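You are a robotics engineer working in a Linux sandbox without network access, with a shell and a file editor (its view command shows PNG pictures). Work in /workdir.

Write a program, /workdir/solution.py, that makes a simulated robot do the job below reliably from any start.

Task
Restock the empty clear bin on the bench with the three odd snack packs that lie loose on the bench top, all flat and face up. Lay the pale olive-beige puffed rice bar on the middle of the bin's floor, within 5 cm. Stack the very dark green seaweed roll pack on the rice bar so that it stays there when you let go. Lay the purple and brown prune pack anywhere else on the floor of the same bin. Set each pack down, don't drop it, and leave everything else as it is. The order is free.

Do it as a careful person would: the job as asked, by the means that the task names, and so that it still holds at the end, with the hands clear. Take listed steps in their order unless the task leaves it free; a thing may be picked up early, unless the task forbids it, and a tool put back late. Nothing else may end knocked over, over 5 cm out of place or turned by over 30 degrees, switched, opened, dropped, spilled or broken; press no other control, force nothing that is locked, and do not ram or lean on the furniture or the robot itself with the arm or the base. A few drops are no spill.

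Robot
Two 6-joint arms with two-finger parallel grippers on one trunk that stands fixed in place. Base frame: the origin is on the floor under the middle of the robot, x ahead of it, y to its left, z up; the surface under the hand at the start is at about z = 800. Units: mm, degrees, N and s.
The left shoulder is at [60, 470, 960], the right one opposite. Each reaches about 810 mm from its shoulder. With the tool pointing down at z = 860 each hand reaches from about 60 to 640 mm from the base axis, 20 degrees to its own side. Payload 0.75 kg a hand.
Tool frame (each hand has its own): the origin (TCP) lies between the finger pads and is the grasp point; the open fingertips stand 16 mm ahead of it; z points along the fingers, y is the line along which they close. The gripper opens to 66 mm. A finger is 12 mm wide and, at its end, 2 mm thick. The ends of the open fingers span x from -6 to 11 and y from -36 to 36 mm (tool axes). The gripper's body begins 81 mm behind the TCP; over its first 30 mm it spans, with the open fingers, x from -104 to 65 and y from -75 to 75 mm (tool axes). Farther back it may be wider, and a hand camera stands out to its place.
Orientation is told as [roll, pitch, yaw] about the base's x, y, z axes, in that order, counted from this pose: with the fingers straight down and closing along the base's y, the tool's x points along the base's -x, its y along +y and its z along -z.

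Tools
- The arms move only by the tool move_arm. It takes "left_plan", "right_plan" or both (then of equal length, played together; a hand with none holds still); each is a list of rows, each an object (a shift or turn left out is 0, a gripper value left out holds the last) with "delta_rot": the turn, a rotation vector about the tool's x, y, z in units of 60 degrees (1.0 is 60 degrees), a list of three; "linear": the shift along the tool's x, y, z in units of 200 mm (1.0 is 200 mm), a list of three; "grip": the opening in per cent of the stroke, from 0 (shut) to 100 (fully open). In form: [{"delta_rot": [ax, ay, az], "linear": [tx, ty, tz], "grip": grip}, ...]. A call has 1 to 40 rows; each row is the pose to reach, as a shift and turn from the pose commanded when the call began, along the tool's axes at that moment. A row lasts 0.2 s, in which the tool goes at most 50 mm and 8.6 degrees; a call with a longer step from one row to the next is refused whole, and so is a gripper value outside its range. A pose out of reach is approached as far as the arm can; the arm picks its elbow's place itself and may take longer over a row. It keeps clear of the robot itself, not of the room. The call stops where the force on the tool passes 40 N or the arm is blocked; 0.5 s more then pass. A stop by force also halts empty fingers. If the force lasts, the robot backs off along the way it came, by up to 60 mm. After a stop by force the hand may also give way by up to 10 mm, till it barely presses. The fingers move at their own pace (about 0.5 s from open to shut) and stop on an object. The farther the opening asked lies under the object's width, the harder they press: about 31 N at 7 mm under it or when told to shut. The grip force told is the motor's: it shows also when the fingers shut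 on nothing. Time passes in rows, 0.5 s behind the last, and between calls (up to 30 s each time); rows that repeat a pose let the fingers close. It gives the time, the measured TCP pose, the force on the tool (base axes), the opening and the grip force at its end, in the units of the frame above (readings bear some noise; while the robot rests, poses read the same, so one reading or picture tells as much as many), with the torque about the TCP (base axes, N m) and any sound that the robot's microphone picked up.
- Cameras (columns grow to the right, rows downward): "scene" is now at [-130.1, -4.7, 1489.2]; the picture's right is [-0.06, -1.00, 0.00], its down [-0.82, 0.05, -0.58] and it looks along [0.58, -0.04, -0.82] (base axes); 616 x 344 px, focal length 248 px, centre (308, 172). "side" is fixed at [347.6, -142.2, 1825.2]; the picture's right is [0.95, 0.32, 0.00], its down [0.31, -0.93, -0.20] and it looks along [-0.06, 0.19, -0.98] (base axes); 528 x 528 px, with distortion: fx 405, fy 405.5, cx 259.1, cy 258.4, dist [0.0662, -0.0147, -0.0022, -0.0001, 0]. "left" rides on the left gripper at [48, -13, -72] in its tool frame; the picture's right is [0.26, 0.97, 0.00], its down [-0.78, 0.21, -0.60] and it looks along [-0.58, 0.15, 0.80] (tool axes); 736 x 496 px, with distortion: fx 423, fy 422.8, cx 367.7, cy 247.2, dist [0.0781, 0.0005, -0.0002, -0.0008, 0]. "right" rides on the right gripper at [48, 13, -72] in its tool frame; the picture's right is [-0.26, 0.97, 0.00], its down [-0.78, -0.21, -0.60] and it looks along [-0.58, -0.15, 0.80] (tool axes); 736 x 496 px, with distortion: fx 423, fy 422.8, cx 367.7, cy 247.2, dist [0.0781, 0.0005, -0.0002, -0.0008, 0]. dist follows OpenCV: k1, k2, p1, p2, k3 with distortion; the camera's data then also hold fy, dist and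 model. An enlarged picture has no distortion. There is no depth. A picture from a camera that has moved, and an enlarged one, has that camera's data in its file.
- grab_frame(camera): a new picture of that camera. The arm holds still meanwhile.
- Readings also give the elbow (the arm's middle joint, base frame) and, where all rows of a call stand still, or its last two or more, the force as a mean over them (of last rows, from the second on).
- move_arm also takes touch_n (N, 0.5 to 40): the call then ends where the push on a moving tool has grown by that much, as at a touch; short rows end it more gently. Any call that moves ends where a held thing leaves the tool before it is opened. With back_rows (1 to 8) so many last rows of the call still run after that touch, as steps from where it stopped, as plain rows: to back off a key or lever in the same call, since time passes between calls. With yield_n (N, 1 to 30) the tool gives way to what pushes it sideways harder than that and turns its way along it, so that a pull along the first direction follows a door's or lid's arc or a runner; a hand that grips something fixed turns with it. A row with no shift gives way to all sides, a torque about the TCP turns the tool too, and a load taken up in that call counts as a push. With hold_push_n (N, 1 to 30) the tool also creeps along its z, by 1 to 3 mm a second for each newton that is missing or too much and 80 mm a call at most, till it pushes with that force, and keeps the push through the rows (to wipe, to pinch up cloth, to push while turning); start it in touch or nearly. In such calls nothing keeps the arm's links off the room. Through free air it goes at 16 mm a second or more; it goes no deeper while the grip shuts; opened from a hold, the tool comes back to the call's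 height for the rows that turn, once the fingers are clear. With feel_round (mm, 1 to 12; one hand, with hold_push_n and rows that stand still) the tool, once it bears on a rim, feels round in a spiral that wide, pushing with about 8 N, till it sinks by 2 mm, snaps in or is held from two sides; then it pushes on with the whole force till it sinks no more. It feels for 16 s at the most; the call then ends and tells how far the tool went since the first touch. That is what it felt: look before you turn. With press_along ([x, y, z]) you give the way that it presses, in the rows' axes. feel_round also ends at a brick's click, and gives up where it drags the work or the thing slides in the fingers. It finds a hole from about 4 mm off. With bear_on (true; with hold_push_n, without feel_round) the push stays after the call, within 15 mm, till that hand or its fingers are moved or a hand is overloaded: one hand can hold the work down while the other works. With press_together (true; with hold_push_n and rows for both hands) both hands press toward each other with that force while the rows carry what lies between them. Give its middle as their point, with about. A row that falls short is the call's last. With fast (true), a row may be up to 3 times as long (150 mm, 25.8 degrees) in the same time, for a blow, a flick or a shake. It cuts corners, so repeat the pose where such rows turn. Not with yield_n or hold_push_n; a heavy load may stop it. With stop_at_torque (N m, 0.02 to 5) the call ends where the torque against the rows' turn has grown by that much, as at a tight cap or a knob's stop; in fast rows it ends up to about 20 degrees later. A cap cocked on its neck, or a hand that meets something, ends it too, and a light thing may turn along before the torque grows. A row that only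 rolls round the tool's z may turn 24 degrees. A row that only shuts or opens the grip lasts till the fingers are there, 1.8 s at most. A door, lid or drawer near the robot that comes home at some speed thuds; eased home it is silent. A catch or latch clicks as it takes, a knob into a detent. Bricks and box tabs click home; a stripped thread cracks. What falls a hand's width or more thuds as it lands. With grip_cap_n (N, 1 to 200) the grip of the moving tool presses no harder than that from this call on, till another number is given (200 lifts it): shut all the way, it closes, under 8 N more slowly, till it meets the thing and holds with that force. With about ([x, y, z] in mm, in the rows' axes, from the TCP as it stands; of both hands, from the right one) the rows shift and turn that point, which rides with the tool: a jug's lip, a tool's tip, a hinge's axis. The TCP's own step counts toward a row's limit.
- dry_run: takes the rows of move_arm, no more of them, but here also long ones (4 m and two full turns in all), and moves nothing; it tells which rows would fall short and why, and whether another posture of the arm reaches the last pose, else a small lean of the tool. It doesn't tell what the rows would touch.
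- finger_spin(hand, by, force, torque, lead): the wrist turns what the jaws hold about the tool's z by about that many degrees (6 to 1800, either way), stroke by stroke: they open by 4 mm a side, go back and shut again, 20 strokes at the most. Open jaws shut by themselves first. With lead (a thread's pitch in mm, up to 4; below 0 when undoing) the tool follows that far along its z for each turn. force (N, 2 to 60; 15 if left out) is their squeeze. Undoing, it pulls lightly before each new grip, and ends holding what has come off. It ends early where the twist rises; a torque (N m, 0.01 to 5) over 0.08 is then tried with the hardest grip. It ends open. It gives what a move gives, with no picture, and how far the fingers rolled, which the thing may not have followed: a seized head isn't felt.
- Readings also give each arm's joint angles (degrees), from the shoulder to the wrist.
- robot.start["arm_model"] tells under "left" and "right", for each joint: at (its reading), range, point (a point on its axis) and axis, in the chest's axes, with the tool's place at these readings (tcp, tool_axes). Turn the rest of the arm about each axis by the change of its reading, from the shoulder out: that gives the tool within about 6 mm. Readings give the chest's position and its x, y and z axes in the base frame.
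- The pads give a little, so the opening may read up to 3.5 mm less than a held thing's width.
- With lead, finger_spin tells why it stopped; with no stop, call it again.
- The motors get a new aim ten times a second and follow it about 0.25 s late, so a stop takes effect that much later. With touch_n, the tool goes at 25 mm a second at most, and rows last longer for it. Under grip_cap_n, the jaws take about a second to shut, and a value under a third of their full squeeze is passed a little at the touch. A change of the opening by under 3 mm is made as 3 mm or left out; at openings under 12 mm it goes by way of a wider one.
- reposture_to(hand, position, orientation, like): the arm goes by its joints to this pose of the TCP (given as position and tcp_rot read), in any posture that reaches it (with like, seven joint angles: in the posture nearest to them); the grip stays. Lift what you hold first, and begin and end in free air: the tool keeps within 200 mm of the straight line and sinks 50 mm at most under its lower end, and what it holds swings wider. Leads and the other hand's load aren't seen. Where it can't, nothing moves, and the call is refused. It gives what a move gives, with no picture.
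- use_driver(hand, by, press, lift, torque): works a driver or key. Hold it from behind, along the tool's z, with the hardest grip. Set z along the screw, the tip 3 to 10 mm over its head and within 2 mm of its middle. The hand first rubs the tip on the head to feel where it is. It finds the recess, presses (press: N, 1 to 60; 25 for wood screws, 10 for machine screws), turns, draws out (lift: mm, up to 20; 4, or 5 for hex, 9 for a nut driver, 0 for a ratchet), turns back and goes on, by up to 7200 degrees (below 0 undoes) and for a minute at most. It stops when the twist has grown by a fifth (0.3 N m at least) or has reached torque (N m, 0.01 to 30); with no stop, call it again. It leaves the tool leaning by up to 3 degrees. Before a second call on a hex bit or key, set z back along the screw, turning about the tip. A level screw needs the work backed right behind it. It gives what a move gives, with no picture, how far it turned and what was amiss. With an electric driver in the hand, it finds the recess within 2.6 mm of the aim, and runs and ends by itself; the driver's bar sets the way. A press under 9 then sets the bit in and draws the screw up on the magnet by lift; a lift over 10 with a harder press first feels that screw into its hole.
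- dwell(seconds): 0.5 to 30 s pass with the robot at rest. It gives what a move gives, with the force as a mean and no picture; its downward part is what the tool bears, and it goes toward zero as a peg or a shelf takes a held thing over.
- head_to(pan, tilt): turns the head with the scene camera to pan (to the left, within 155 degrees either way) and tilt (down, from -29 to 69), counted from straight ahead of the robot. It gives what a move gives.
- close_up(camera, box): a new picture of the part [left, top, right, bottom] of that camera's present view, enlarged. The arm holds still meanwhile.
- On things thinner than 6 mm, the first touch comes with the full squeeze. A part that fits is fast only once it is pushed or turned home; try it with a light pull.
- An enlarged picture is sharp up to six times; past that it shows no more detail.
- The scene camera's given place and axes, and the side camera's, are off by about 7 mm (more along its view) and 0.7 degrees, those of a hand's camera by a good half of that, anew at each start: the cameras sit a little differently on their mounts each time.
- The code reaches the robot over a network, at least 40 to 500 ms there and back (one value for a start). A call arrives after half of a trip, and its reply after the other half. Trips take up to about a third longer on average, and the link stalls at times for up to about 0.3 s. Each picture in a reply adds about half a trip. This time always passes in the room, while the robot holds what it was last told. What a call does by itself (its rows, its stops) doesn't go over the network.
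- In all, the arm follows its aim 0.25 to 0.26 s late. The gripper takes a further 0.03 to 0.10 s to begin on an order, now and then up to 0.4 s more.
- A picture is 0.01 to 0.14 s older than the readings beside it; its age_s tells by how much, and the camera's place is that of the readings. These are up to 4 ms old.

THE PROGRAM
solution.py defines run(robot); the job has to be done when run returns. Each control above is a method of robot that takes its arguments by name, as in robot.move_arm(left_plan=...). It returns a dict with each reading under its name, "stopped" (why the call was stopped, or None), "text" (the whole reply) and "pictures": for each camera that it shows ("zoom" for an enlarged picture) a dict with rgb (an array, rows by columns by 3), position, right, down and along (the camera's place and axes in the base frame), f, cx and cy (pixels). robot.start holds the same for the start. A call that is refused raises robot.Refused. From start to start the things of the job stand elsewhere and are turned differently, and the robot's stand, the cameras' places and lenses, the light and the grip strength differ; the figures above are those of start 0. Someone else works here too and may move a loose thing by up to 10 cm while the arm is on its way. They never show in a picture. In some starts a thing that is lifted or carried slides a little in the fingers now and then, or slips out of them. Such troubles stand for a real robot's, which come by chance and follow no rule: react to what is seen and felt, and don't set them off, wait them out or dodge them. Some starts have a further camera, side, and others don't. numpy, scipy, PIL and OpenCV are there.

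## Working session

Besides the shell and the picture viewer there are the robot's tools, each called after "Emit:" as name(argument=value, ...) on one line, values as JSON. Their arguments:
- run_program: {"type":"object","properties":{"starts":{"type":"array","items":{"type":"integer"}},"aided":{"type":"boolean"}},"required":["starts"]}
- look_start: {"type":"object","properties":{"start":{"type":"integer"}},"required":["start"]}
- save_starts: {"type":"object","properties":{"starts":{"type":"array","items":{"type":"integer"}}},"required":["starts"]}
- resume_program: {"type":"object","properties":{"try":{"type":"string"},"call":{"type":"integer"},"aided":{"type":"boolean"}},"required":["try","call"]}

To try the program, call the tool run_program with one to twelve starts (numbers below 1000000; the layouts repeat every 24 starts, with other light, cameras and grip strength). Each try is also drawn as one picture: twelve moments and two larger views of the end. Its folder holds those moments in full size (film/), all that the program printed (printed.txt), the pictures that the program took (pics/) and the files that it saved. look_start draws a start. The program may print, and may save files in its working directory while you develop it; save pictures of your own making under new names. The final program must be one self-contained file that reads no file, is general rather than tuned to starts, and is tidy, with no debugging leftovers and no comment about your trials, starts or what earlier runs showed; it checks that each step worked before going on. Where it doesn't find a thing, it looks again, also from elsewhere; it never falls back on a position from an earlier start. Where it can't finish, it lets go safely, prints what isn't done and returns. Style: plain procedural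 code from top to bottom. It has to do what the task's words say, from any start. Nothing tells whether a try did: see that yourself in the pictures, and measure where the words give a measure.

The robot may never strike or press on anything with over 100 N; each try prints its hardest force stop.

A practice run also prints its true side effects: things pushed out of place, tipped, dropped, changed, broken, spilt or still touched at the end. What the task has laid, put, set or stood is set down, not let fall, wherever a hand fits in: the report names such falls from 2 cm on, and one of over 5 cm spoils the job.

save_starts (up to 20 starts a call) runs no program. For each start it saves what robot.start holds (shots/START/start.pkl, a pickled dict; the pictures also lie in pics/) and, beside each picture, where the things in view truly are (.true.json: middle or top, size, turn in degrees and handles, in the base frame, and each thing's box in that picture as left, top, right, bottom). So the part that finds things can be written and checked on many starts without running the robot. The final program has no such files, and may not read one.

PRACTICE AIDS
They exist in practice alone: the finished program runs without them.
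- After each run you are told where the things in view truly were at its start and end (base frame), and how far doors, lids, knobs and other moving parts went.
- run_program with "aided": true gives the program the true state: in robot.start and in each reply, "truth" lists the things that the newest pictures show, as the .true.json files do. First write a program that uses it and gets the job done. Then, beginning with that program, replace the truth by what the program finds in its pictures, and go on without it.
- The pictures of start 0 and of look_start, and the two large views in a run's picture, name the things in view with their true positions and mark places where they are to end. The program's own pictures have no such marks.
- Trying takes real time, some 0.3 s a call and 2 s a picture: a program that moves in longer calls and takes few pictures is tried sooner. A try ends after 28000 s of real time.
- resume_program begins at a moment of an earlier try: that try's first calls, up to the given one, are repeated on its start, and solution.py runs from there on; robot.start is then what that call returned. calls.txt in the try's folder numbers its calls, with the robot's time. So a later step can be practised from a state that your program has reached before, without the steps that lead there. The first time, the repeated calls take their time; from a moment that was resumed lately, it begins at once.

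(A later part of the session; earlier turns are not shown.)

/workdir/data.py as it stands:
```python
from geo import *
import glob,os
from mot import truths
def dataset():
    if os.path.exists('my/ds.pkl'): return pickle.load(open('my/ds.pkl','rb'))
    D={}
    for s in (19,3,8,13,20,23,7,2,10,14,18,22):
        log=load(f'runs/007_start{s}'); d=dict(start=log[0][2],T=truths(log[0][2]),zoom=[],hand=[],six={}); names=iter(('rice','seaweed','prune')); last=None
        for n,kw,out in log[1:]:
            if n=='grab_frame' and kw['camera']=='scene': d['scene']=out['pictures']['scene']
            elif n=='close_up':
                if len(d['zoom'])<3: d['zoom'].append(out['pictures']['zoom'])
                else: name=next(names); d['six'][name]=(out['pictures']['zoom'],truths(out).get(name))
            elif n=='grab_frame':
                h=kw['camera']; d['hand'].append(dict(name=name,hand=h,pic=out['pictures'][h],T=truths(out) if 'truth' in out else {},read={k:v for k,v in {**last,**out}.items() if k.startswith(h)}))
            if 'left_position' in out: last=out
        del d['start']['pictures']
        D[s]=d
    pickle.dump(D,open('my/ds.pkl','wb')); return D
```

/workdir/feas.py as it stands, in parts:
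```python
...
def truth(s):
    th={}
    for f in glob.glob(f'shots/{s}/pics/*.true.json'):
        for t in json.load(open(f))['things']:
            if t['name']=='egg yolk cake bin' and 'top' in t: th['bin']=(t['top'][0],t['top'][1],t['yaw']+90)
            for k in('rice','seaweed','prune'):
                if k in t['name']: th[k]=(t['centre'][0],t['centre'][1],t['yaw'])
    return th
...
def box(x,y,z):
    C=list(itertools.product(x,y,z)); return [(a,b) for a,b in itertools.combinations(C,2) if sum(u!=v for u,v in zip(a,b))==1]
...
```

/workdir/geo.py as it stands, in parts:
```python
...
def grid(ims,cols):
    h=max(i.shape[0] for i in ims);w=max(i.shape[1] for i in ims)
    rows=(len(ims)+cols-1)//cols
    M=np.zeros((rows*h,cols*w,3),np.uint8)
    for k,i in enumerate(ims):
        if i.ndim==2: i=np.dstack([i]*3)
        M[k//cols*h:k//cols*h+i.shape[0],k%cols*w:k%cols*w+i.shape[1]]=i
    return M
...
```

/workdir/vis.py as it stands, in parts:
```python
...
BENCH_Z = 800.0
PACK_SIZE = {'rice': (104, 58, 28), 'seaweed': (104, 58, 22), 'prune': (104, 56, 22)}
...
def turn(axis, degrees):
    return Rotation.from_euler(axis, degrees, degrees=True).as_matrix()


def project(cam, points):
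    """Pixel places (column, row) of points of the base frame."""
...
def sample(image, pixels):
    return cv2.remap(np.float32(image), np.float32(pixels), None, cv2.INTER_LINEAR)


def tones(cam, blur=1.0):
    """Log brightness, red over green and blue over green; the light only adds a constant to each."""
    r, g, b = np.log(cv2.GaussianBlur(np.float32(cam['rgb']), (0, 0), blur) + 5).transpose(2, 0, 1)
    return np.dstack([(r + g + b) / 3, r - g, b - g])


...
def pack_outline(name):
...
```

View /workdir/my/a.png

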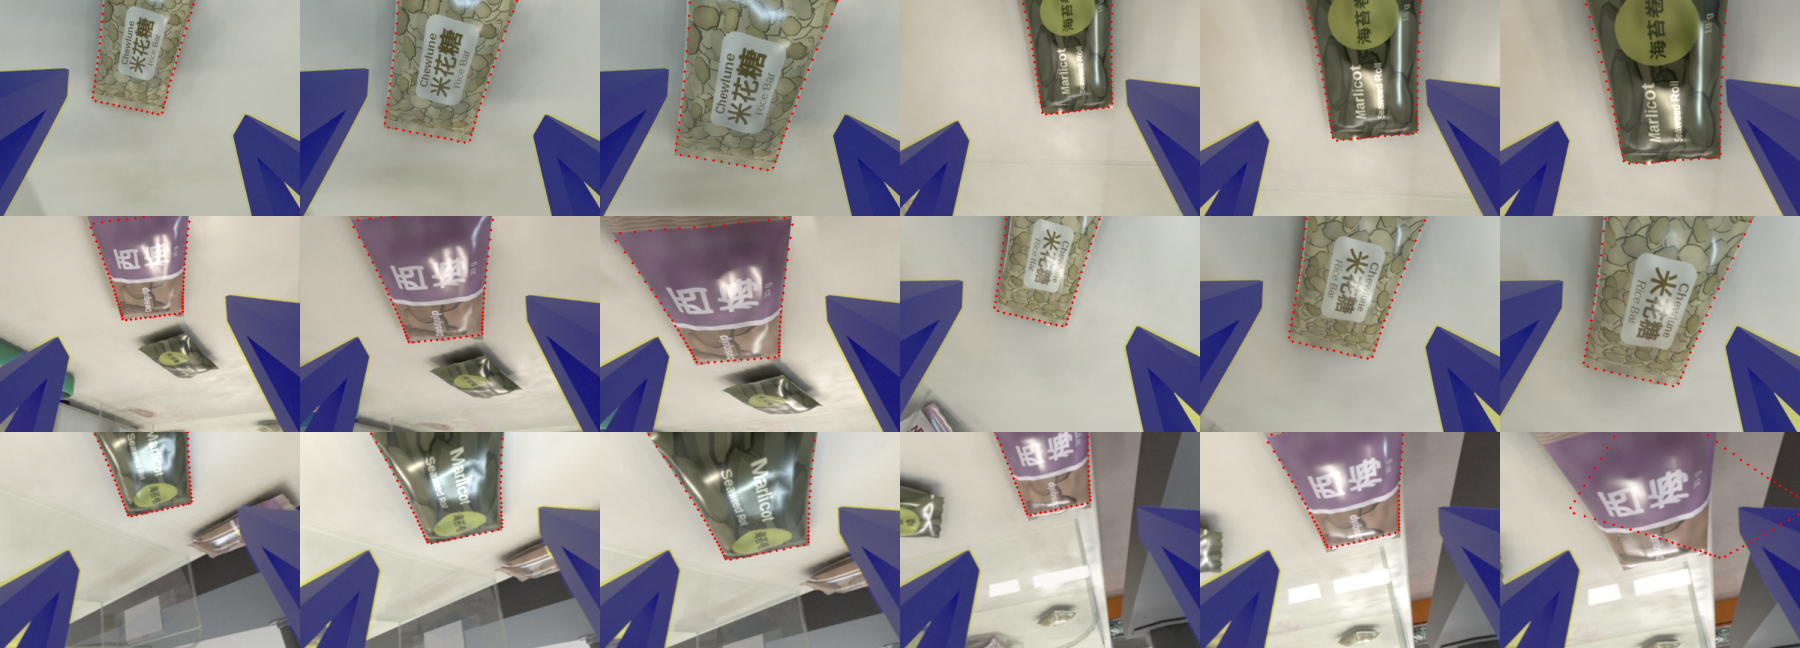

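View /workdir/my/b.png

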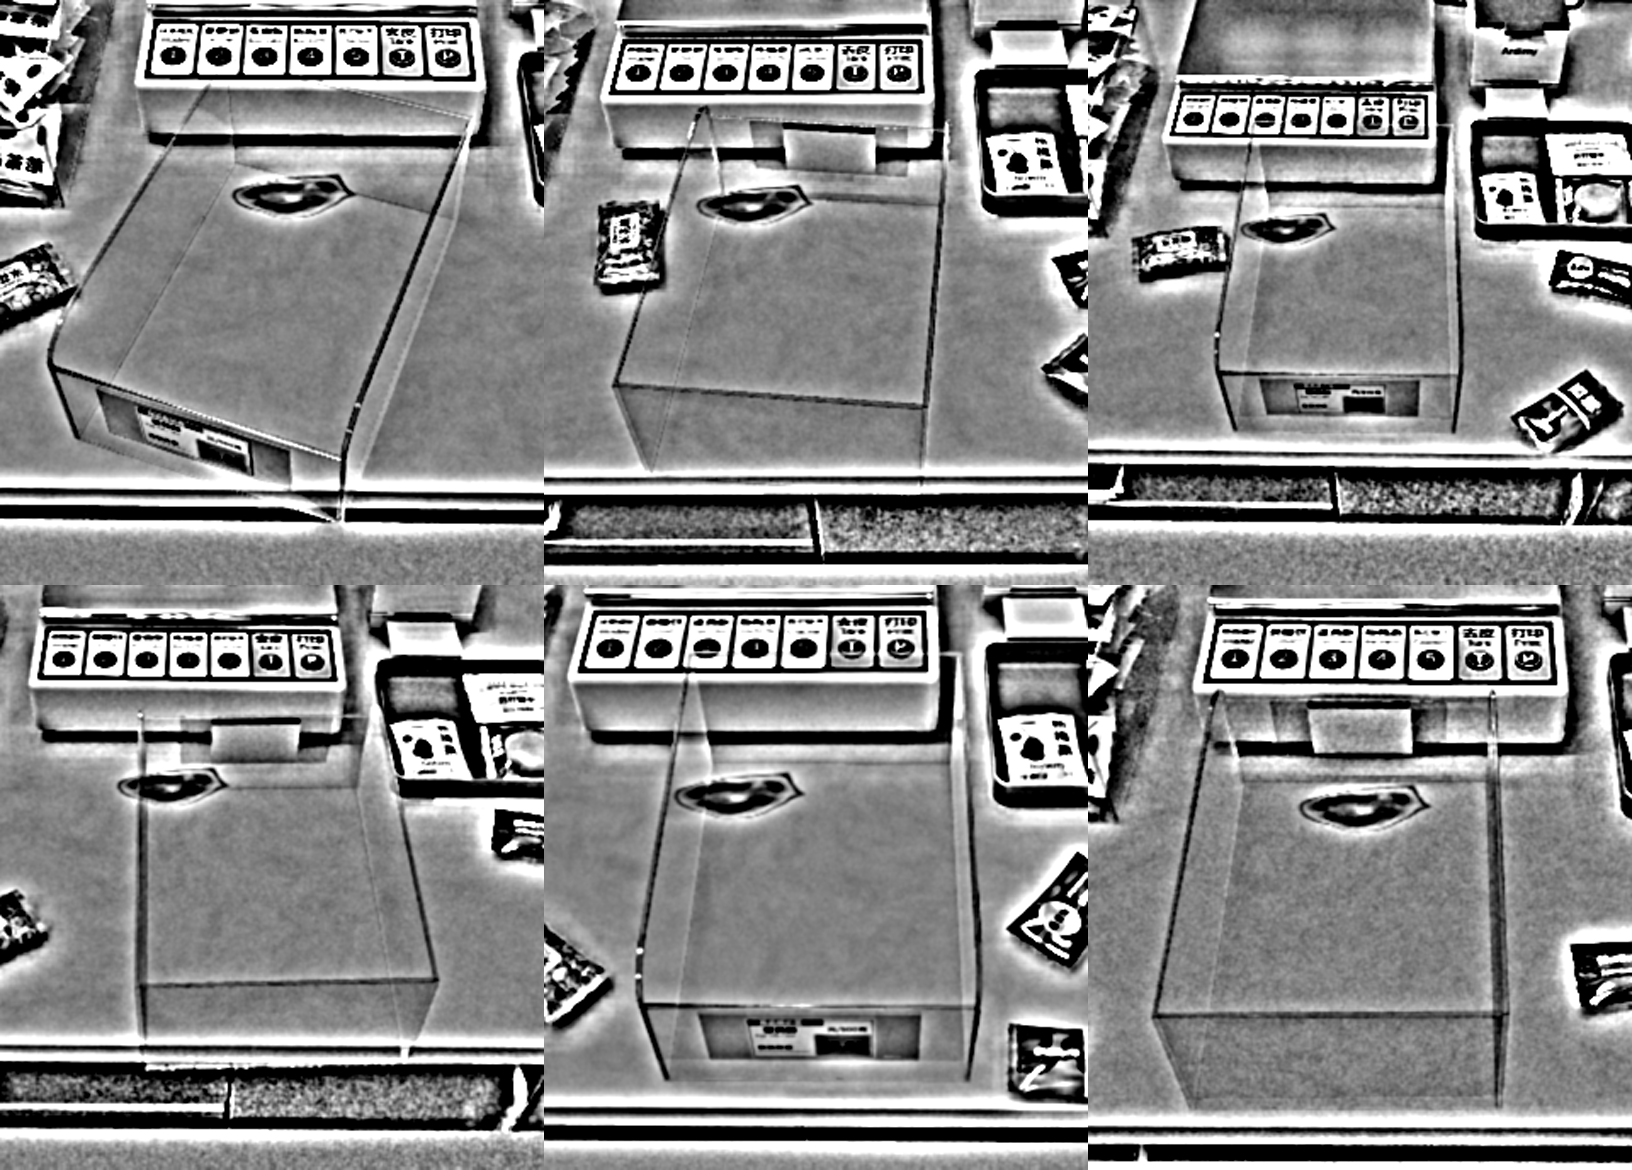

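```bash
cd /workdir; cat >> vis.py <<'E'


def bin_wires():
    """The bin's rims and upright edges in its own frame: x points to the back, the front wall is the low one."""
    wires = [[(-158, -108, 95), (-158, 108, 95)], [(158, -108, 125), (158, 108, 125)]]
    for y in (-108, 108):
        wires += [[(158, y, 125), (0, y, 125)], [(0, y, 125), (-120, y, 125), (-140, y, 120), (-153, y, 109), (-158, y, 95)],
                  [(-158, y, 95), (-158, y, 0)], [(158, y, 125), (158, y, 0)]]
    points, ahead, number = [], [], []
    for k, wire in enumerate(wires):
        for a, b in zip(np.array(wire, float), np.array(wire[1:], float)):
            count = int(np.linalg.norm(b - a) / 14) + 1
            points += [a + (b - a) * (i + 0.5) / count for i in range(count)]
            ahead += [(b - a) / np.linalg.norm(b - a)] * count
            number += [k] * count
    return np.array(points), np.array(ahead), np.array(number)


def line_maps(cam):
    """How much each pixel looks like a thin dark line on a plain ground, for twelve directions."""
    light = tones(cam, 0.5)[..., 0]
    x, y = np.meshgrid(np.arange(-10, 11), np.arange(-10, 11))
    maps = []
    for angle in np.radians(np.arange(0, 180, 15)):
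        along, across = x * np.cos(angle) + y * np.sin(angle), (y * np.cos(angle) - x * np.sin(angle)) / 1.4
        bell = np.exp(-0.5 * (across ** 2 + (along / 4) ** 2))
        kernel = (across ** 2 - (across ** 2 * bell).sum() / bell.sum()) * bell
        maps.append(cv2.filter2D(light, -1, kernel / bell.sum()))
    maps = np.array(maps)
    clutter = cv2.GaussianBlur(np.abs(maps).mean(0), (0, 0), 6) + 2 * np.percentile(np.abs(maps), 40)
    return np.clip(maps / clutter / 2, 0, 1)


def match_bin(cam, maps, xs, ys, yaws, z=BENCH_Z):
    """The best place of the bin's wires for each yaw, best first, as (score, x, y, yaw)."""
    points, ahead, number = bin_wires()
    share = np.eye(number.max() + 1)[number] / np.bincount(number)
    places = np.array([(x, y, z) for x in xs for y in ys])
    found = []
    for yaw in yaws:
        world = places[:, None] + points @ turn('z', yaw).T
        pixels = project(cam, world)
        along = project(cam, world + ahead @ turn('z', yaw).T) - pixels
        way = np.int32(np.round(np.degrees(np.arctan2(along[..., 1], along[..., 0])) / 15)) % 12
        column, row = np.int32(np.clip(pixels.round(), 0, np.array(maps.shape[:0:-1]) - 1)).transpose(2, 0, 1)
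        score = np.sqrt(maps[way, row, column] @ share + 0.05) @ np.bincount(number) / len(number)
        found.append((score.max(), *places[score.argmax(), :2], yaw))
    return sorted(found, reverse=True)


def search_bin(cam):
    maps = line_maps(cam)
    rough = match_bin(cam, ndimage.maximum_filter(maps, (1, 5, 5)), np.arange(290, 540, 7), np.arange(-220, 260, 7),
                      range(0, 360, 3))
    near = np.arange(-8, 8.1, 1.6)
    out = [max(match_bin(cam, maps, x + near, y + near, yaw + np.arange(-2, 2.1, 0.5),z)[0]+(z,) for z in (785,800,815)) for _, x, y, yaw in rough[:8]]
    return sorted(out,reverse=True)
E
cat > t9.py <<'E'
from data import *
import vis,time
D=dataset()
ims=[]
for s in D:
    c=D[s]['zoom'][2]; t=time.time(); o=vis.search_bin(c); b=o[0]; T=D[s]['T']['bin']
    alt=[q for q in o if abs((q[3]-b[3]+180)%360-180)>90]
    print(s,np.round(b,2),(np.array(b[1:3])-T[:2]).round(),round((b[3]-T[2]+180)%360-180,1),'alt',np.round(alt[0][0],2) if alt else None,round(time.time()-t,1))
    if s in(19,13,2,14,18,10):
        l=vis.tones(c,0.7)[...,0]; r=cv2.GaussianBlur(l,(0,0),6)
        im=np.dstack([np.clip(128+(l-r)*900,0,255).astype(np.uint8)]*3); im=cv2.resize(im,None,fx=1.7,fy=1.7,interpolation=cv2.INTER_CUBIC)
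        for u in (vis.project(c,vis.bin_wires()[0]@vis.turn('z',b[3]).T+[b[1],b[2],b[4]])+.5)*1.7-.5: cv2.circle(im,np.int32(u.round()),1,(0,0,255),-1)
        ims.append(im[:,255:800])
cv2.imwrite('my/b.png',grid(ims,3))
E
python t9.py
```

```text
19 [  0.76 386.4   28.2  339.5  800.  ] [ 9. -9.] -1.5 alt 0.7 4.9
3 [  0.81 360.    58.4    1.5  800.  ] [ 1. -4.] -179.5 alt 0.79 4.7
8 [  0.74 391.8    0.8   -0.5  800.  ] [-8.  1.] -0.5 alt 0.66 4.4
13 [  0.87 419.2   72.4  175.   800.  ] [0. 4.] 0.0 alt 0.73 4.8
20 [  0.73 443.   -46.6   -1.5  815.  ] [-7.  3.] -1.5 alt 0.7 4.9
23 [  0.8 396.  120.8 357.5 785. ] [2. 7.] 0.5 alt 0.75 4.8
7 [  0.85 410.6  119.8   13.5  800.  ] [-2.  5.] 0.5 alt 0.73 4.8
2 [  0.81 468.8   56.8   -1.   800.  ] [19.  7.] -1.0 alt 0.7 4.9
10 [  0.8 389.   84.2 180.  785. ] [-3.  5.] 0.0 alt 0.77 4.8
14 [  0.77 424.6  -56.8    1.   800.  ] [17. -1.] 179.0 alt 0.74 4.6
18 [  0.83 399.8   40.6  359.   815.  ] [-0. -9.] -1.0 alt 0.65 5.2
22 [  0.77 401.    -8.4    1.   815.  ] [ 1. -8.] 1.0 alt 0.7 5.5
```

View /workdir/my/b.png

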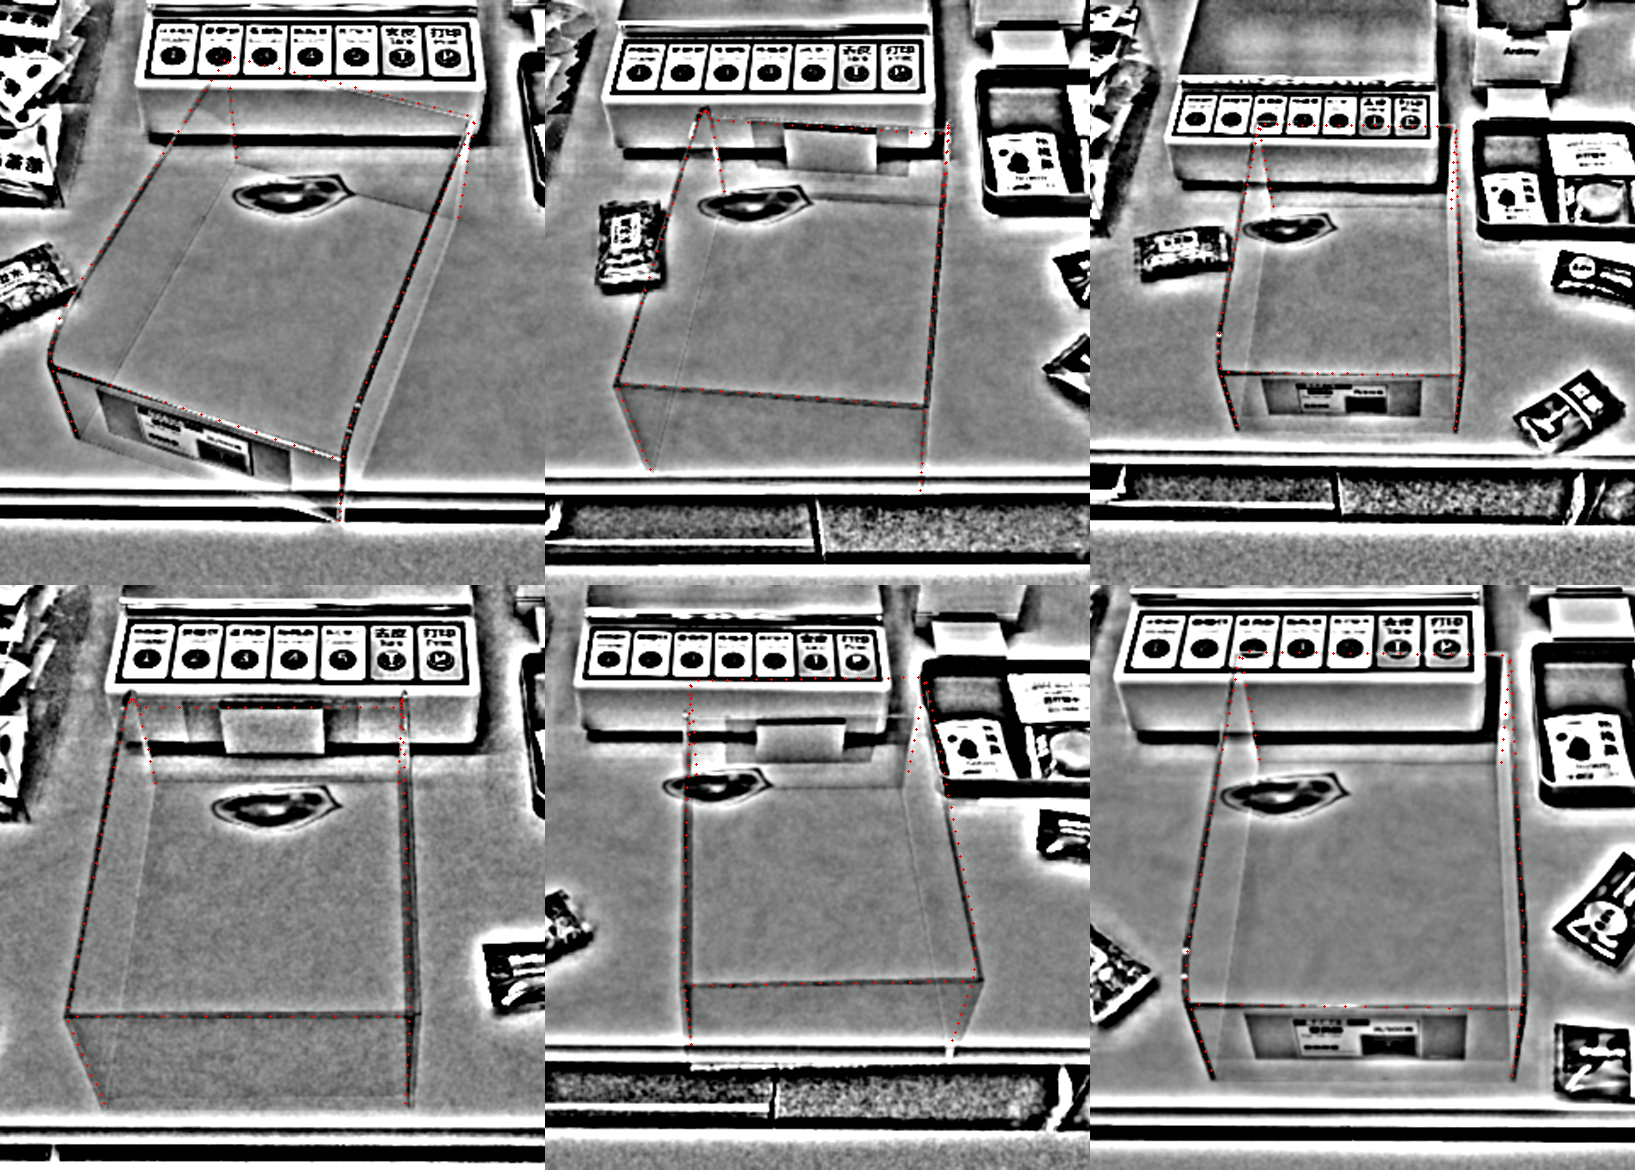

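```bash
cd /workdir; python - <<'E'
from data import *
import vis
D=dataset()
m=D[3]['start']['arm_model']['left']
print({k:v for k,v in m.items() if k!='joints'})
for j in m['joints']: print(j)
print(D[3]['start']['left_joint angles'])
for s in D:
    c=D[s]['zoom'][2]; T=D[s]['T']['bin']; t=vis.tones(c); 
    maps=vis.line_maps(c); out=[]
    for f in(0,180):
        b=vis.match_bin(c,maps,T[0]+np.arange(-40,40,2),T[1]+np.arange(-16,16,2),[T[2]+f])[0]
        R=vis.turn('z',b[3]);p=np.array([b[1],b[2],800])
        card=np.array([[(-160,y,z) for y in range(-30,31,6)] for z in range(45,85,5)]); floor=np.array([[(x,y,0) for y in range(-90,91,10)] for x in range(-60,120,10)])
        F=vis.sample(t,vis.project(c,card@R.T+p)); B=np.median(vis.sample(t,vis.project(c,floor@R.T+p)),(0,1))
        out.append((round(b[0],2),np.clip((F-B)[...,2]/0.15,0,1).mean().round(2)))
    print(s,out)
E
```

```text
{'at': [54.0, 27.35, 0.0, 58.21, 0.04, 95.23, 53.91], 'range': [[-175.0, 175.0], [-104.0, 70.0], [0.0, 0.0], [2.0, 178.0], [-175.0, 175.0], [-105.0, 126.0], [-175.0, 175.0]], 'point': [[60.0, 470.0, -48.1], [60.0, 470.0, 0.0], [60.0, 470.0, 0.0], [172.1, 315.7, 239.1], [289.3, 154.4, 254.6], [347.9, 73.8, 262.3], [347.0, 74.9, 157.6]], 'axis': [[0.0, 0.0, -1.0], [0.809, 0.5878, 0.0], [0.0, 0.0, 0.0], [0.809, 0.5878, 0.0], [-0.5861, 0.8066, -0.0774], [0.809, 0.5878, -0.0007], [0.0087, -0.0107, 0.9999]], 'slides': [False, False, False, False, False, False, False], 'tcp': [346.3, 75.9, 62.6], 'tool_axes': [[-1.0, 0.0007, 0.0079], [0.0008, 0.9999, 0.0107], [-0.0079, 0.0107, -0.9999]]}Traceback (most recent call last):
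  File "<stdin>", line 6, in <module>
KeyError: 'joints'
```

```bash
cd /workdir; python - <<'E'
from data import *
import vis
D=dataset()
for s in D:
    c=D[s]['zoom'][2]; T=D[s]['T']['bin']; t=vis.tones(c); 
    maps=vis.line_maps(c); out=[]
    for f in(0,180):
        b=vis.match_bin(c,maps,T[0]+np.arange(-40,40,2),T[1]+np.arange(-16,16,2),[T[2]+f])[0]
        R=vis.turn('z',b[3]);p=np.array([b[1],b[2],800])
        card=np.array([[(-160,y,z) for y in range(-30,31,6)] for z in range(45,85,5)]); floor=np.array([[(x,y,0) for y in range(-90,91,10)] for x in range(-60,120,10)])
        F=vis.sample(t,vis.project(c,card@R.T+p)); B=np.median(vis.sample(t,vis.project(c,floor@R.T+p)),(0,1))
        out+=[b[0],np.clip(np.abs(F-B)[...,2]/0.15,0,1).mean()]
    print(s,np.round(out,2))
E
```

```text
19 [0.66 0.97 0.62 0.16]
3 [0.77 1.   0.81 0.24]
8 [0.72 0.97 0.68 0.15]
13 [0.87 1.   0.72 0.15]
20 [0.7  0.96 0.69 0.07]
23 [0.75 0.84 0.73 0.14]
7 [0.82 0.93 0.72 0.19]
2 [0.75 0.96 0.68 0.05]
10 [0.74 1.   0.73 0.17]
14 [0.69 1.   0.75 0.19]
18 [0.66 0.08 0.6  0.17]
22 [0.68 0.98 0.64 0.11]
```

```bash
cd /workdir; cat > plan.py <<'E'
import itertools
from vis import *

FLOOR_Z = BENCH_Z + 4
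BIN_HALF = (158, 108)
SHOULDER = {'left': np.array([60, 470, 960.0]), 'right': np.array([60, -470, 960.0])}
REACH, WRIST = 590.0, 200.0
TIP_GAP = 3.0
LEANS = (-10, 0, 10, 20, 30, 40)


def wrap(degrees):
    return (degrees + 180) % 360 - 180


def tool_axes(pose):
    """A pose is x, y, z, roll, lean, yaw; lean tips the top of the tool toward its own x."""
    return turn('yxz', [-pose[4], pose[3], pose[5]]) @ np.diag([-1.0, 1, -1])


def bearing(hand, places):
    d = np.asarray(places)[..., :2] - SHOULDER[hand][:2]
    return np.degrees(np.arctan2(d[..., 1], d[..., 0]))


def pull_in(hand, places, axes):
    """The nearest places at the same height that the tool reaches."""
    wrist = places - WRIST * axes[:, 2] - SHOULDER[hand]
    out = np.linalg.norm(wrist[..., :2], axis=-1, keepdims=True)
    limit = np.sqrt(np.maximum(REACH ** 2 - wrist[..., 2:] ** 2, 200.0 ** 2))
    return places + wrist * [1, 1, 0] * (np.clip(out, 170, limit) / out - 1)


def within_reach(hand, places, axes):
    """Whether the arm gets there with its wrist joints well inside their ranges."""
    wrist = places - WRIST * axes[:, 2] - SHOULDER[hand]
    out, span = np.linalg.norm(wrist[:, :2], axis=1), np.linalg.norm(wrist, axis=1)
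    slope = np.arctan2(wrist[:, 2], out) - np.arccos(np.minimum((span ** 2 + 300 ** 2 - 306 ** 2) / (600 * span), 1))
    forearm = np.c_[wrist[:, :2] * (np.cos(slope) / out)[:, None], np.sin(slope)]
    hinge = np.cross(forearm, axes[:, 2])
    bend = np.degrees(np.arccos(forearm @ axes[:, 2]))
    twist = np.degrees(np.arccos(hinge @ axes[:, 1] / np.linalg.norm(hinge, axis=1)))
    yaw = np.degrees(np.arctan2(-axes[0, 1], axes[1, 1]))
    return ((span <= REACH) & (out > 180) & (bend > 25) & (bend < 118) & (twist < 155)
            & (np.abs(wrap(yaw - bearing(hand, places))) < 150))


def hand_hull(hand):
    """Points along the edges of the open gripper, its cameras and its wrist, in the tool frame."""
    eye = -13 if hand == 'left' else 13
    edges = []
    for x, y, z in (((-22, 20), (-75, 75), (-71, -98)), ((45, 65), (eye - 10, eye + 10), (-66, -92)),
                    ((-104, -60), (-22, 22), (-92, -145)), ((-35, 35), (-35, 35), (-135, -230))):
        corners = list(itertools.product(x, y, z))
        edges += [(a, b) for a, b in itertools.combinations(corners, 2) if np.not_equal(a, b).sum() == 1]
    for sx, sy in itertools.product((1, -1), (1, -1)):
        edges += [((2 + 5 * sx, 36 * sy, 16), (15 * sx, 52 * sy, -20)), ((15 * sx, 52 * sy, -20), (22 * sx, 62 * sy, -71))]
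    points = np.vstack([np.linspace(a, b, int(np.linalg.norm(np.subtract(a, b)) / 30) + 2) for a, b in edges])
    return np.unique(points.round(), axis=0)


def gap_to_box(points, box, half, top, side=1):
    """Least room (mm, negative for a clash) between sets of points and an upright box at (x, y, yaw).

    With side -1 the points belong inside its walls. Height counts more, since it is better known."""
    local = (points[..., :2] - np.float32(box[:2])) @ np.float32(turn('z', box[2])[:2, :2])
    over_x, over_y = np.abs(local[..., 0]) - half[0], np.abs(local[..., 1]) - half[1]
    level = side * (np.hypot(np.maximum(over_x, 0), np.maximum(over_y, 0)) + np.minimum(np.maximum(over_x, over_y), 0))
    above = 1.6 * (points[..., 2] - (top(local) if callable(top) else top))
    return (np.hypot(np.maximum(level, 0), np.maximum(above, 0)) + np.minimum(np.maximum(level, above), 0)).min(-1)


def wall_top(local):
    return BENCH_Z + np.where((local[..., 0] < -120) & (np.abs(local[..., 1]) < 85), 95, 125)


def bin_local(job, place):
    return (np.asarray(place)[..., :2] - job['bin'][:2]) @ turn('z', job['bin'][2])[:2, :2]


def in_bin(job, place):
    return np.all(np.abs(bin_local(job, place)) < BIN_HALF, axis=-1)


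def grasp_offset(name, lean, along):
    """From a lying pack's middle to the TCP, for a tool yaw of zero."""
    angle = np.radians(lean)
    tip = -PACK_SIZE[name][2] / 2 + TIP_GAP + 7 * abs(np.sin(angle))
    back = 16 + (tip / np.cos(angle))
    return np.array([along + 2 - back * np.sin(angle), 0, back * np.cos(angle)])


def room(job, hand, places, axes, way, others, load=np.zeros((0, 3))):
    """The room that the hand has at these TCP places and on its way to them from the direction 'way'."""
    result = np.full(len(places), -99.0)
    ok = within_reach(hand, places, axes)
    if ok.any():
        shape = np.float32(np.vstack([HULL[hand] @ axes.T, load]))
        side = np.where(in_bin(job, places[ok]), -1, 1)[:, None]
        gaps = []
        for back in (0, 45, 90):
            points = np.float32(pull_in(hand, places[ok] + back * way, axes))[:, None] + shape[shape[:, 2] < 150 - back]
            gaps.append(gap_to_box(points, job['bin'], BIN_HALF, wall_top, side) - 2)
            if back == 0:
                gaps += [gap_to_box(points, (*p[:2], p[3]), (52, 29), p[2] + 12) + 6 for p in others]
        result[ok] = np.min(gaps, axis=0)
    return result


HULL = {hand: hand_hull(hand) for hand in SHOULDER}
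UP = np.array([0, 0, 1.0])


def risk(gap):
    return np.exp(-np.maximum(gap, -40) / 8)


def pick_choices(job, hand, name, pack, others):
    """For each lean and place along the pack, the safer way round: {(lean, along): (risk, yaw, room)}."""
    choices = {}
    for lean, along, yaw in itertools.product(LEANS, ALONG[name], (pack[3], pack[3] + 180)):
        axes = tool_axes([0, 0, 0, 0, lean, yaw])
        place = pack[:3] + turn('z', yaw) @ grasp_offset(name, lean, along)
        gap = room(job, hand, place[None], axes, -axes[:, 2], others)[0]
        cost = risk(gap + 5) + 0.0008 * abs(lean - 5) + 0.004 * abs(along)
        if gap > -99:
            choices[lean, along] = min(choices.get((lean, along), (np.inf,)), (cost, yaw, gap))
    return choices


ALONG = {'rice': (0, -12, 12), 'seaweed': (0, -12, 12), 'prune': (0, -20, 20)}


def place_room(job, hand, name, spots, yaw, lean, along, others):
    """The room for laying a pack with its middle at these spots."""
    offset = turn('z', yaw) @ grasp_offset(name, lean, along)
    rim = pack_outline(name)[0][1::3, 0] @ turn('z', yaw).T - offset
    return room(job, hand, spots + offset, tool_axes([0, 0, 0, 0, lean, yaw]), UP, others, rim)


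def floor_spots(job, name, half, step):
    grid = [(x, y, 0) for x in np.arange(-half[0], half[0] + 1, step) for y in np.arange(-half[1], half[1] + 1, step)]
    return np.array(grid) @ turn('z', job['bin'][2]).T + [*job['bin'][:2], FLOOR_Z + PACK_SIZE[name][2] / 2]
E
cat > t10.py <<'E'
from plan import *
import feas,time
print(len(HULL['left']))
for s in range(24):
    t=feas.truth(s); job={'bin':np.array(t['bin'])}; t0=time.time()
    P={n:np.array([*t[n][:2],800+PACK_SIZE[n][2]/2,t[n][2]]) for n in PACK_SIZE}
    txt=f"{s:2d} bin {np.int32(job['bin'])} "
    for n,h in(('rice','left'),('seaweed','right'),('prune','right')):
        ch=pick_choices(job,h,n,P[n],[P[m] for m in P if m!=n and (m,n)!=('prune','seaweed')])
        txt+=n[0]+':'+' '.join('%3d'%min(99,max([v[2] for k,v in ch.items() if k[0]==l],default=-99)) for l in LEANS)+' | '
    print(txt)
    # stack & prune
    yaws=job['bin'][2]+np.arange(0,360,15)
    sp=floor_spots(job,'rice',(24,24),12); sp=sp[np.linalg.norm(bin_local(job,sp),axis=1)<28]
    best=lambda h,n,sp,dz=0: np.array([np.max([place_room(job,h,n,sp+[0,0,dz],y,l,a,[]) for l in LEANS for a in ALONG[n]],0) for y in yaws])
    R=best('left','rice',sp); S=best('right','seaweed',sp,25); ps=floor_spots(job,'prune',(120,72),12)
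    PR=best('right','prune',ps); PL=best('left','prune',ps)
    fold=lambda A: np.maximum(A[:12],A[12:])
    R,S,PR,PL=map(fold,(R,S,PR,PL))
    out=[]
    for PP in(PR,PL):
      j,k=np.nonzero(PP>0)
      shape=np.vstack([pack_outline('prune')[0][1::2,0],[(0,38,0),(0,-38,0)]])
      pts=np.float32([shape@turn('z',y).T for y in yaws[:12]])[j]+np.float32(ps[k])[:,None]
      G=np.array([[np.minimum(gap_to_box(pts,(*p[:2],y),(52,29),900)+6,PP[j,k]).max() if len(j) else -99 for p in sp] for y in yaws[:12]])
      par=np.minimum(np.minimum(R,S),G); anyy=np.minimum(np.minimum(R,S.max(0)),G)
      out.append((int(par.max()),int(anyy.max()),int(anyy[:,np.linalg.norm(bin_local(job,sp),axis=1)<18].max())))
    print('      rice',int(R.max()),'sea',int(S.max()),'all(par,any,any18) R',out[0],'L',out[1],round(time.time()-t0,1))
E
python t10.py
```

```text
116
 0 bin [412  51  27] r: 62  48  29  53  81  99 | s: 99  99  99  99  99  99 | p: 89  84  87  90  92  94 | 
      rice 36 sea 39 all(par,any,any18) R (23, 25, 21) L (26, 26, 22) 4.4
 1 bin [400 -50   0] r: 99  99  99  99  99  99 | s: 78  65  46  69  96  99 | p: 99  99  99  99  99  99 | 
      rice 36 sea 48 all(par,any,any18) R (26, 26, 21) L (24, 24, 20) 3.1
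 2 bin [450  50   0] r: 53  39  21  41  69  83 | s: 99  99  99  99  99  99 | p: 74  62  46  67  88  83 | 
      rice 36 sea 37 all(par,any,any18) R (19, 24, 21) L (26, 26, 22) 2.4
 3 bin [359  62 181] r: 91  80  65  83  99  99 | s: 99  99  99  99  99  99 | p: 27  25  25  28  24  18 | 
      rice 36 sea 39 all(par,any,any18) R (25, 26, 21) L (26, 26, 22) 2.9
 4 bin [369   0   1] r:-15  -2  14 -99 -99 -99 | s: 99  99  99  99 -99  99 | p: 50  49  50 -99 -99  42 | 
      rice 36 sea 48 all(par,any,any18) R (26, 26, 22) L (26, 26, 22) 3.3
 5 bin [374 -57  -3] r: 99  99  99  99  99  99 | s: 99  99  99  99  99  99 | p: 38  50  62 -99 -99 -99 | 
      rice 36 sea 48 all(par,any,any18) R (26, 26, 21) L (24, 24, 21) 2.9
 6 bin [400   0   0] r:  8  12  15  18 -99 -99 | s: 55  42  23  49  76  90 | p: 28  36  42 -99 -99  70 | 
      rice 36 sea 48 all(par,any,any18) R (26, 26, 22) L (26, 26, 22) 2.9
 7 bin [413 115  13] r: 26  38  51 -99 -99 -99 | s: 87  74  57  78  99  99 | p: 33  35  37 -99 -99 -99 | 
      rice 36 sea 28 all(par,any,any18) R (11, 20, 18) L (22, 26, 22) 2.4
 8 bin [400   0   0] r: -7 -10  -9  -5 -99   1 | s: 30  18   3  31  57  63 | p: 42  41  39 -99 -99  34 | 
      rice 36 sea 48 all(par,any,any18) R (26, 26, 22) L (26, 26, 22) 2.9
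 9 bin [400   0   0] r: 96  83  63  84  99  99 | s: 99  99  99  99  99  99 | p:-13  -1  13 -99 -99 -99 | 
      rice 36 sea 48 all(par,any,any18) R (26, 26, 22) L (26, 26, 22) 2.8
10 bin [392  79 180] r: 48  53  58 -99 -99 -99 | s: 71  57  37  61  90  99 | p: 99  98  98 -99 -99  98 | 
      rice 36 sea 39 all(par,any,any18) R (21, 24, 21) L (26, 26, 22) 2.6
11 bin [400 -50   0] r: 99  99  99  99  99  99 | s: 99  92  76  95  99  99 | p: 91  96  99 -99 -99 -99 | 
      rice 36 sea 48 all(par,any,any18) R (26, 26, 21) L (24, 24, 20) 2.6
12 bin [400   0   0] r: 75  62  44  66  93  99 | s: 54  45  40  60  70  79 | p: 99  99  99  99  99  99 | 
      rice 36 sea 48 all(par,any,any18) R (26, 26, 22) L (26, 26, 22) 2.8
13 bin [419  68 175] r: -1  -4  -2   0  -1 -19 | s: 99  99  84  99  99  99 | p: 52  67  82 -99 -99 -99 | 
      rice 36 sea 37 all(par,any,any18) R (21, 24, 21) L (26, 26, 22) 2.4
14 bin [408 -56 182] r: 34  51  67  70 -99 -99 | s: 99  99  99  99  99  99 | p: 92  87  90 -99  95  95 | 
      rice 36 sea 48 all(par,any,any18) R (26, 26, 21) L (24, 24, 19) 2.5
15 bin [400   0   0] r: 32  19   3  31  58  69 | s: 87  75  57  78  99  99 | p: 99  99  99 -99 -99 -99 | 
      rice 36 sea 48 all(par,any,any18) R (26, 26, 22) L (26, 26, 22) 3.0
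16 bin [400   0   0] r: 99  99  99 -99 -99 -99 | s: 99  99  99  99  99  99 | p: 52  41  22  48  52  41 | 
      rice 36 sea 48 all(par,any,any18) R (26, 26, 22) L (26, 26, 22) 2.9
17 bin [450  50   0] r:-30 -16   3  27 -99 -99 | s: 99  99  99  99  99  99 | p: 80  86  91 -99 -99 -99 | 
      rice 36 sea 37 all(par,any,any18) R (19, 24, 21) L (26, 26, 22) 2.6
18 bin [400  50   0] r: 62  52  37  57  80  84 | s: 33  24  23  39  48  57 | p:-22  -7  12  21 -99  52 | 
      rice 36 sea 39 all(par,any,any18) R (24, 26, 21) L (26, 26, 22) 3.0
19 bin [377  37 -19] r: 29  41  52  65 -99 -99 | s: 99  99  99  99  99  99 | p: 99  99  99  83 -99 -99 | 
      rice 36 sea 42 all(par,any,any18) R (26, 26, 22) L (26, 26, 22) 3.2
20 bin [450 -50   0] r: 99  99  99  99  99  99 | s: 99  89  77  96  99  99 | p: -2  -8  -5   0   6  12 | 
      rice 34 sea 48 all(par,any,any18) R (26, 26, 21) L (19, 19, 18) 2.4
21 bin [389 -55   0] r: 99  99  99 -99 -99 -99 | s: 99  99  89  99  99  99 | p: 37  36  36  37  39  41 | 
      rice 36 sea 48 all(par,any,any18) R (26, 26, 21) L (24, 24, 20) 3.0
22 bin [400   0   0] r: 57  44  26  50  77  92 | s: 99  99  99 -99 -99 -99 | p: 66  71  60 -99 -99 -99 | 
      rice 36 sea 48 all(par,any,any18) R (26, 26, 22) L (26, 26, 22) 3.0
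23 bin [394 114  -3] r: 87  74  56  77  99  99 | s: 41  54  66  85 -99 -99 | p: 99  99  99  99  99  99 | 
      rice 36 sea 30 all(par,any,any18) R (15, 16, 16) L (26, 26, 20) 3.1/workdir/plan.py:42: RuntimeWarning: invalid value encountered in arccos
  twist = np.degrees(np.arccos(hinge @ axes[:, 1] / np.linalg.norm(hinge, axis=1)))
```

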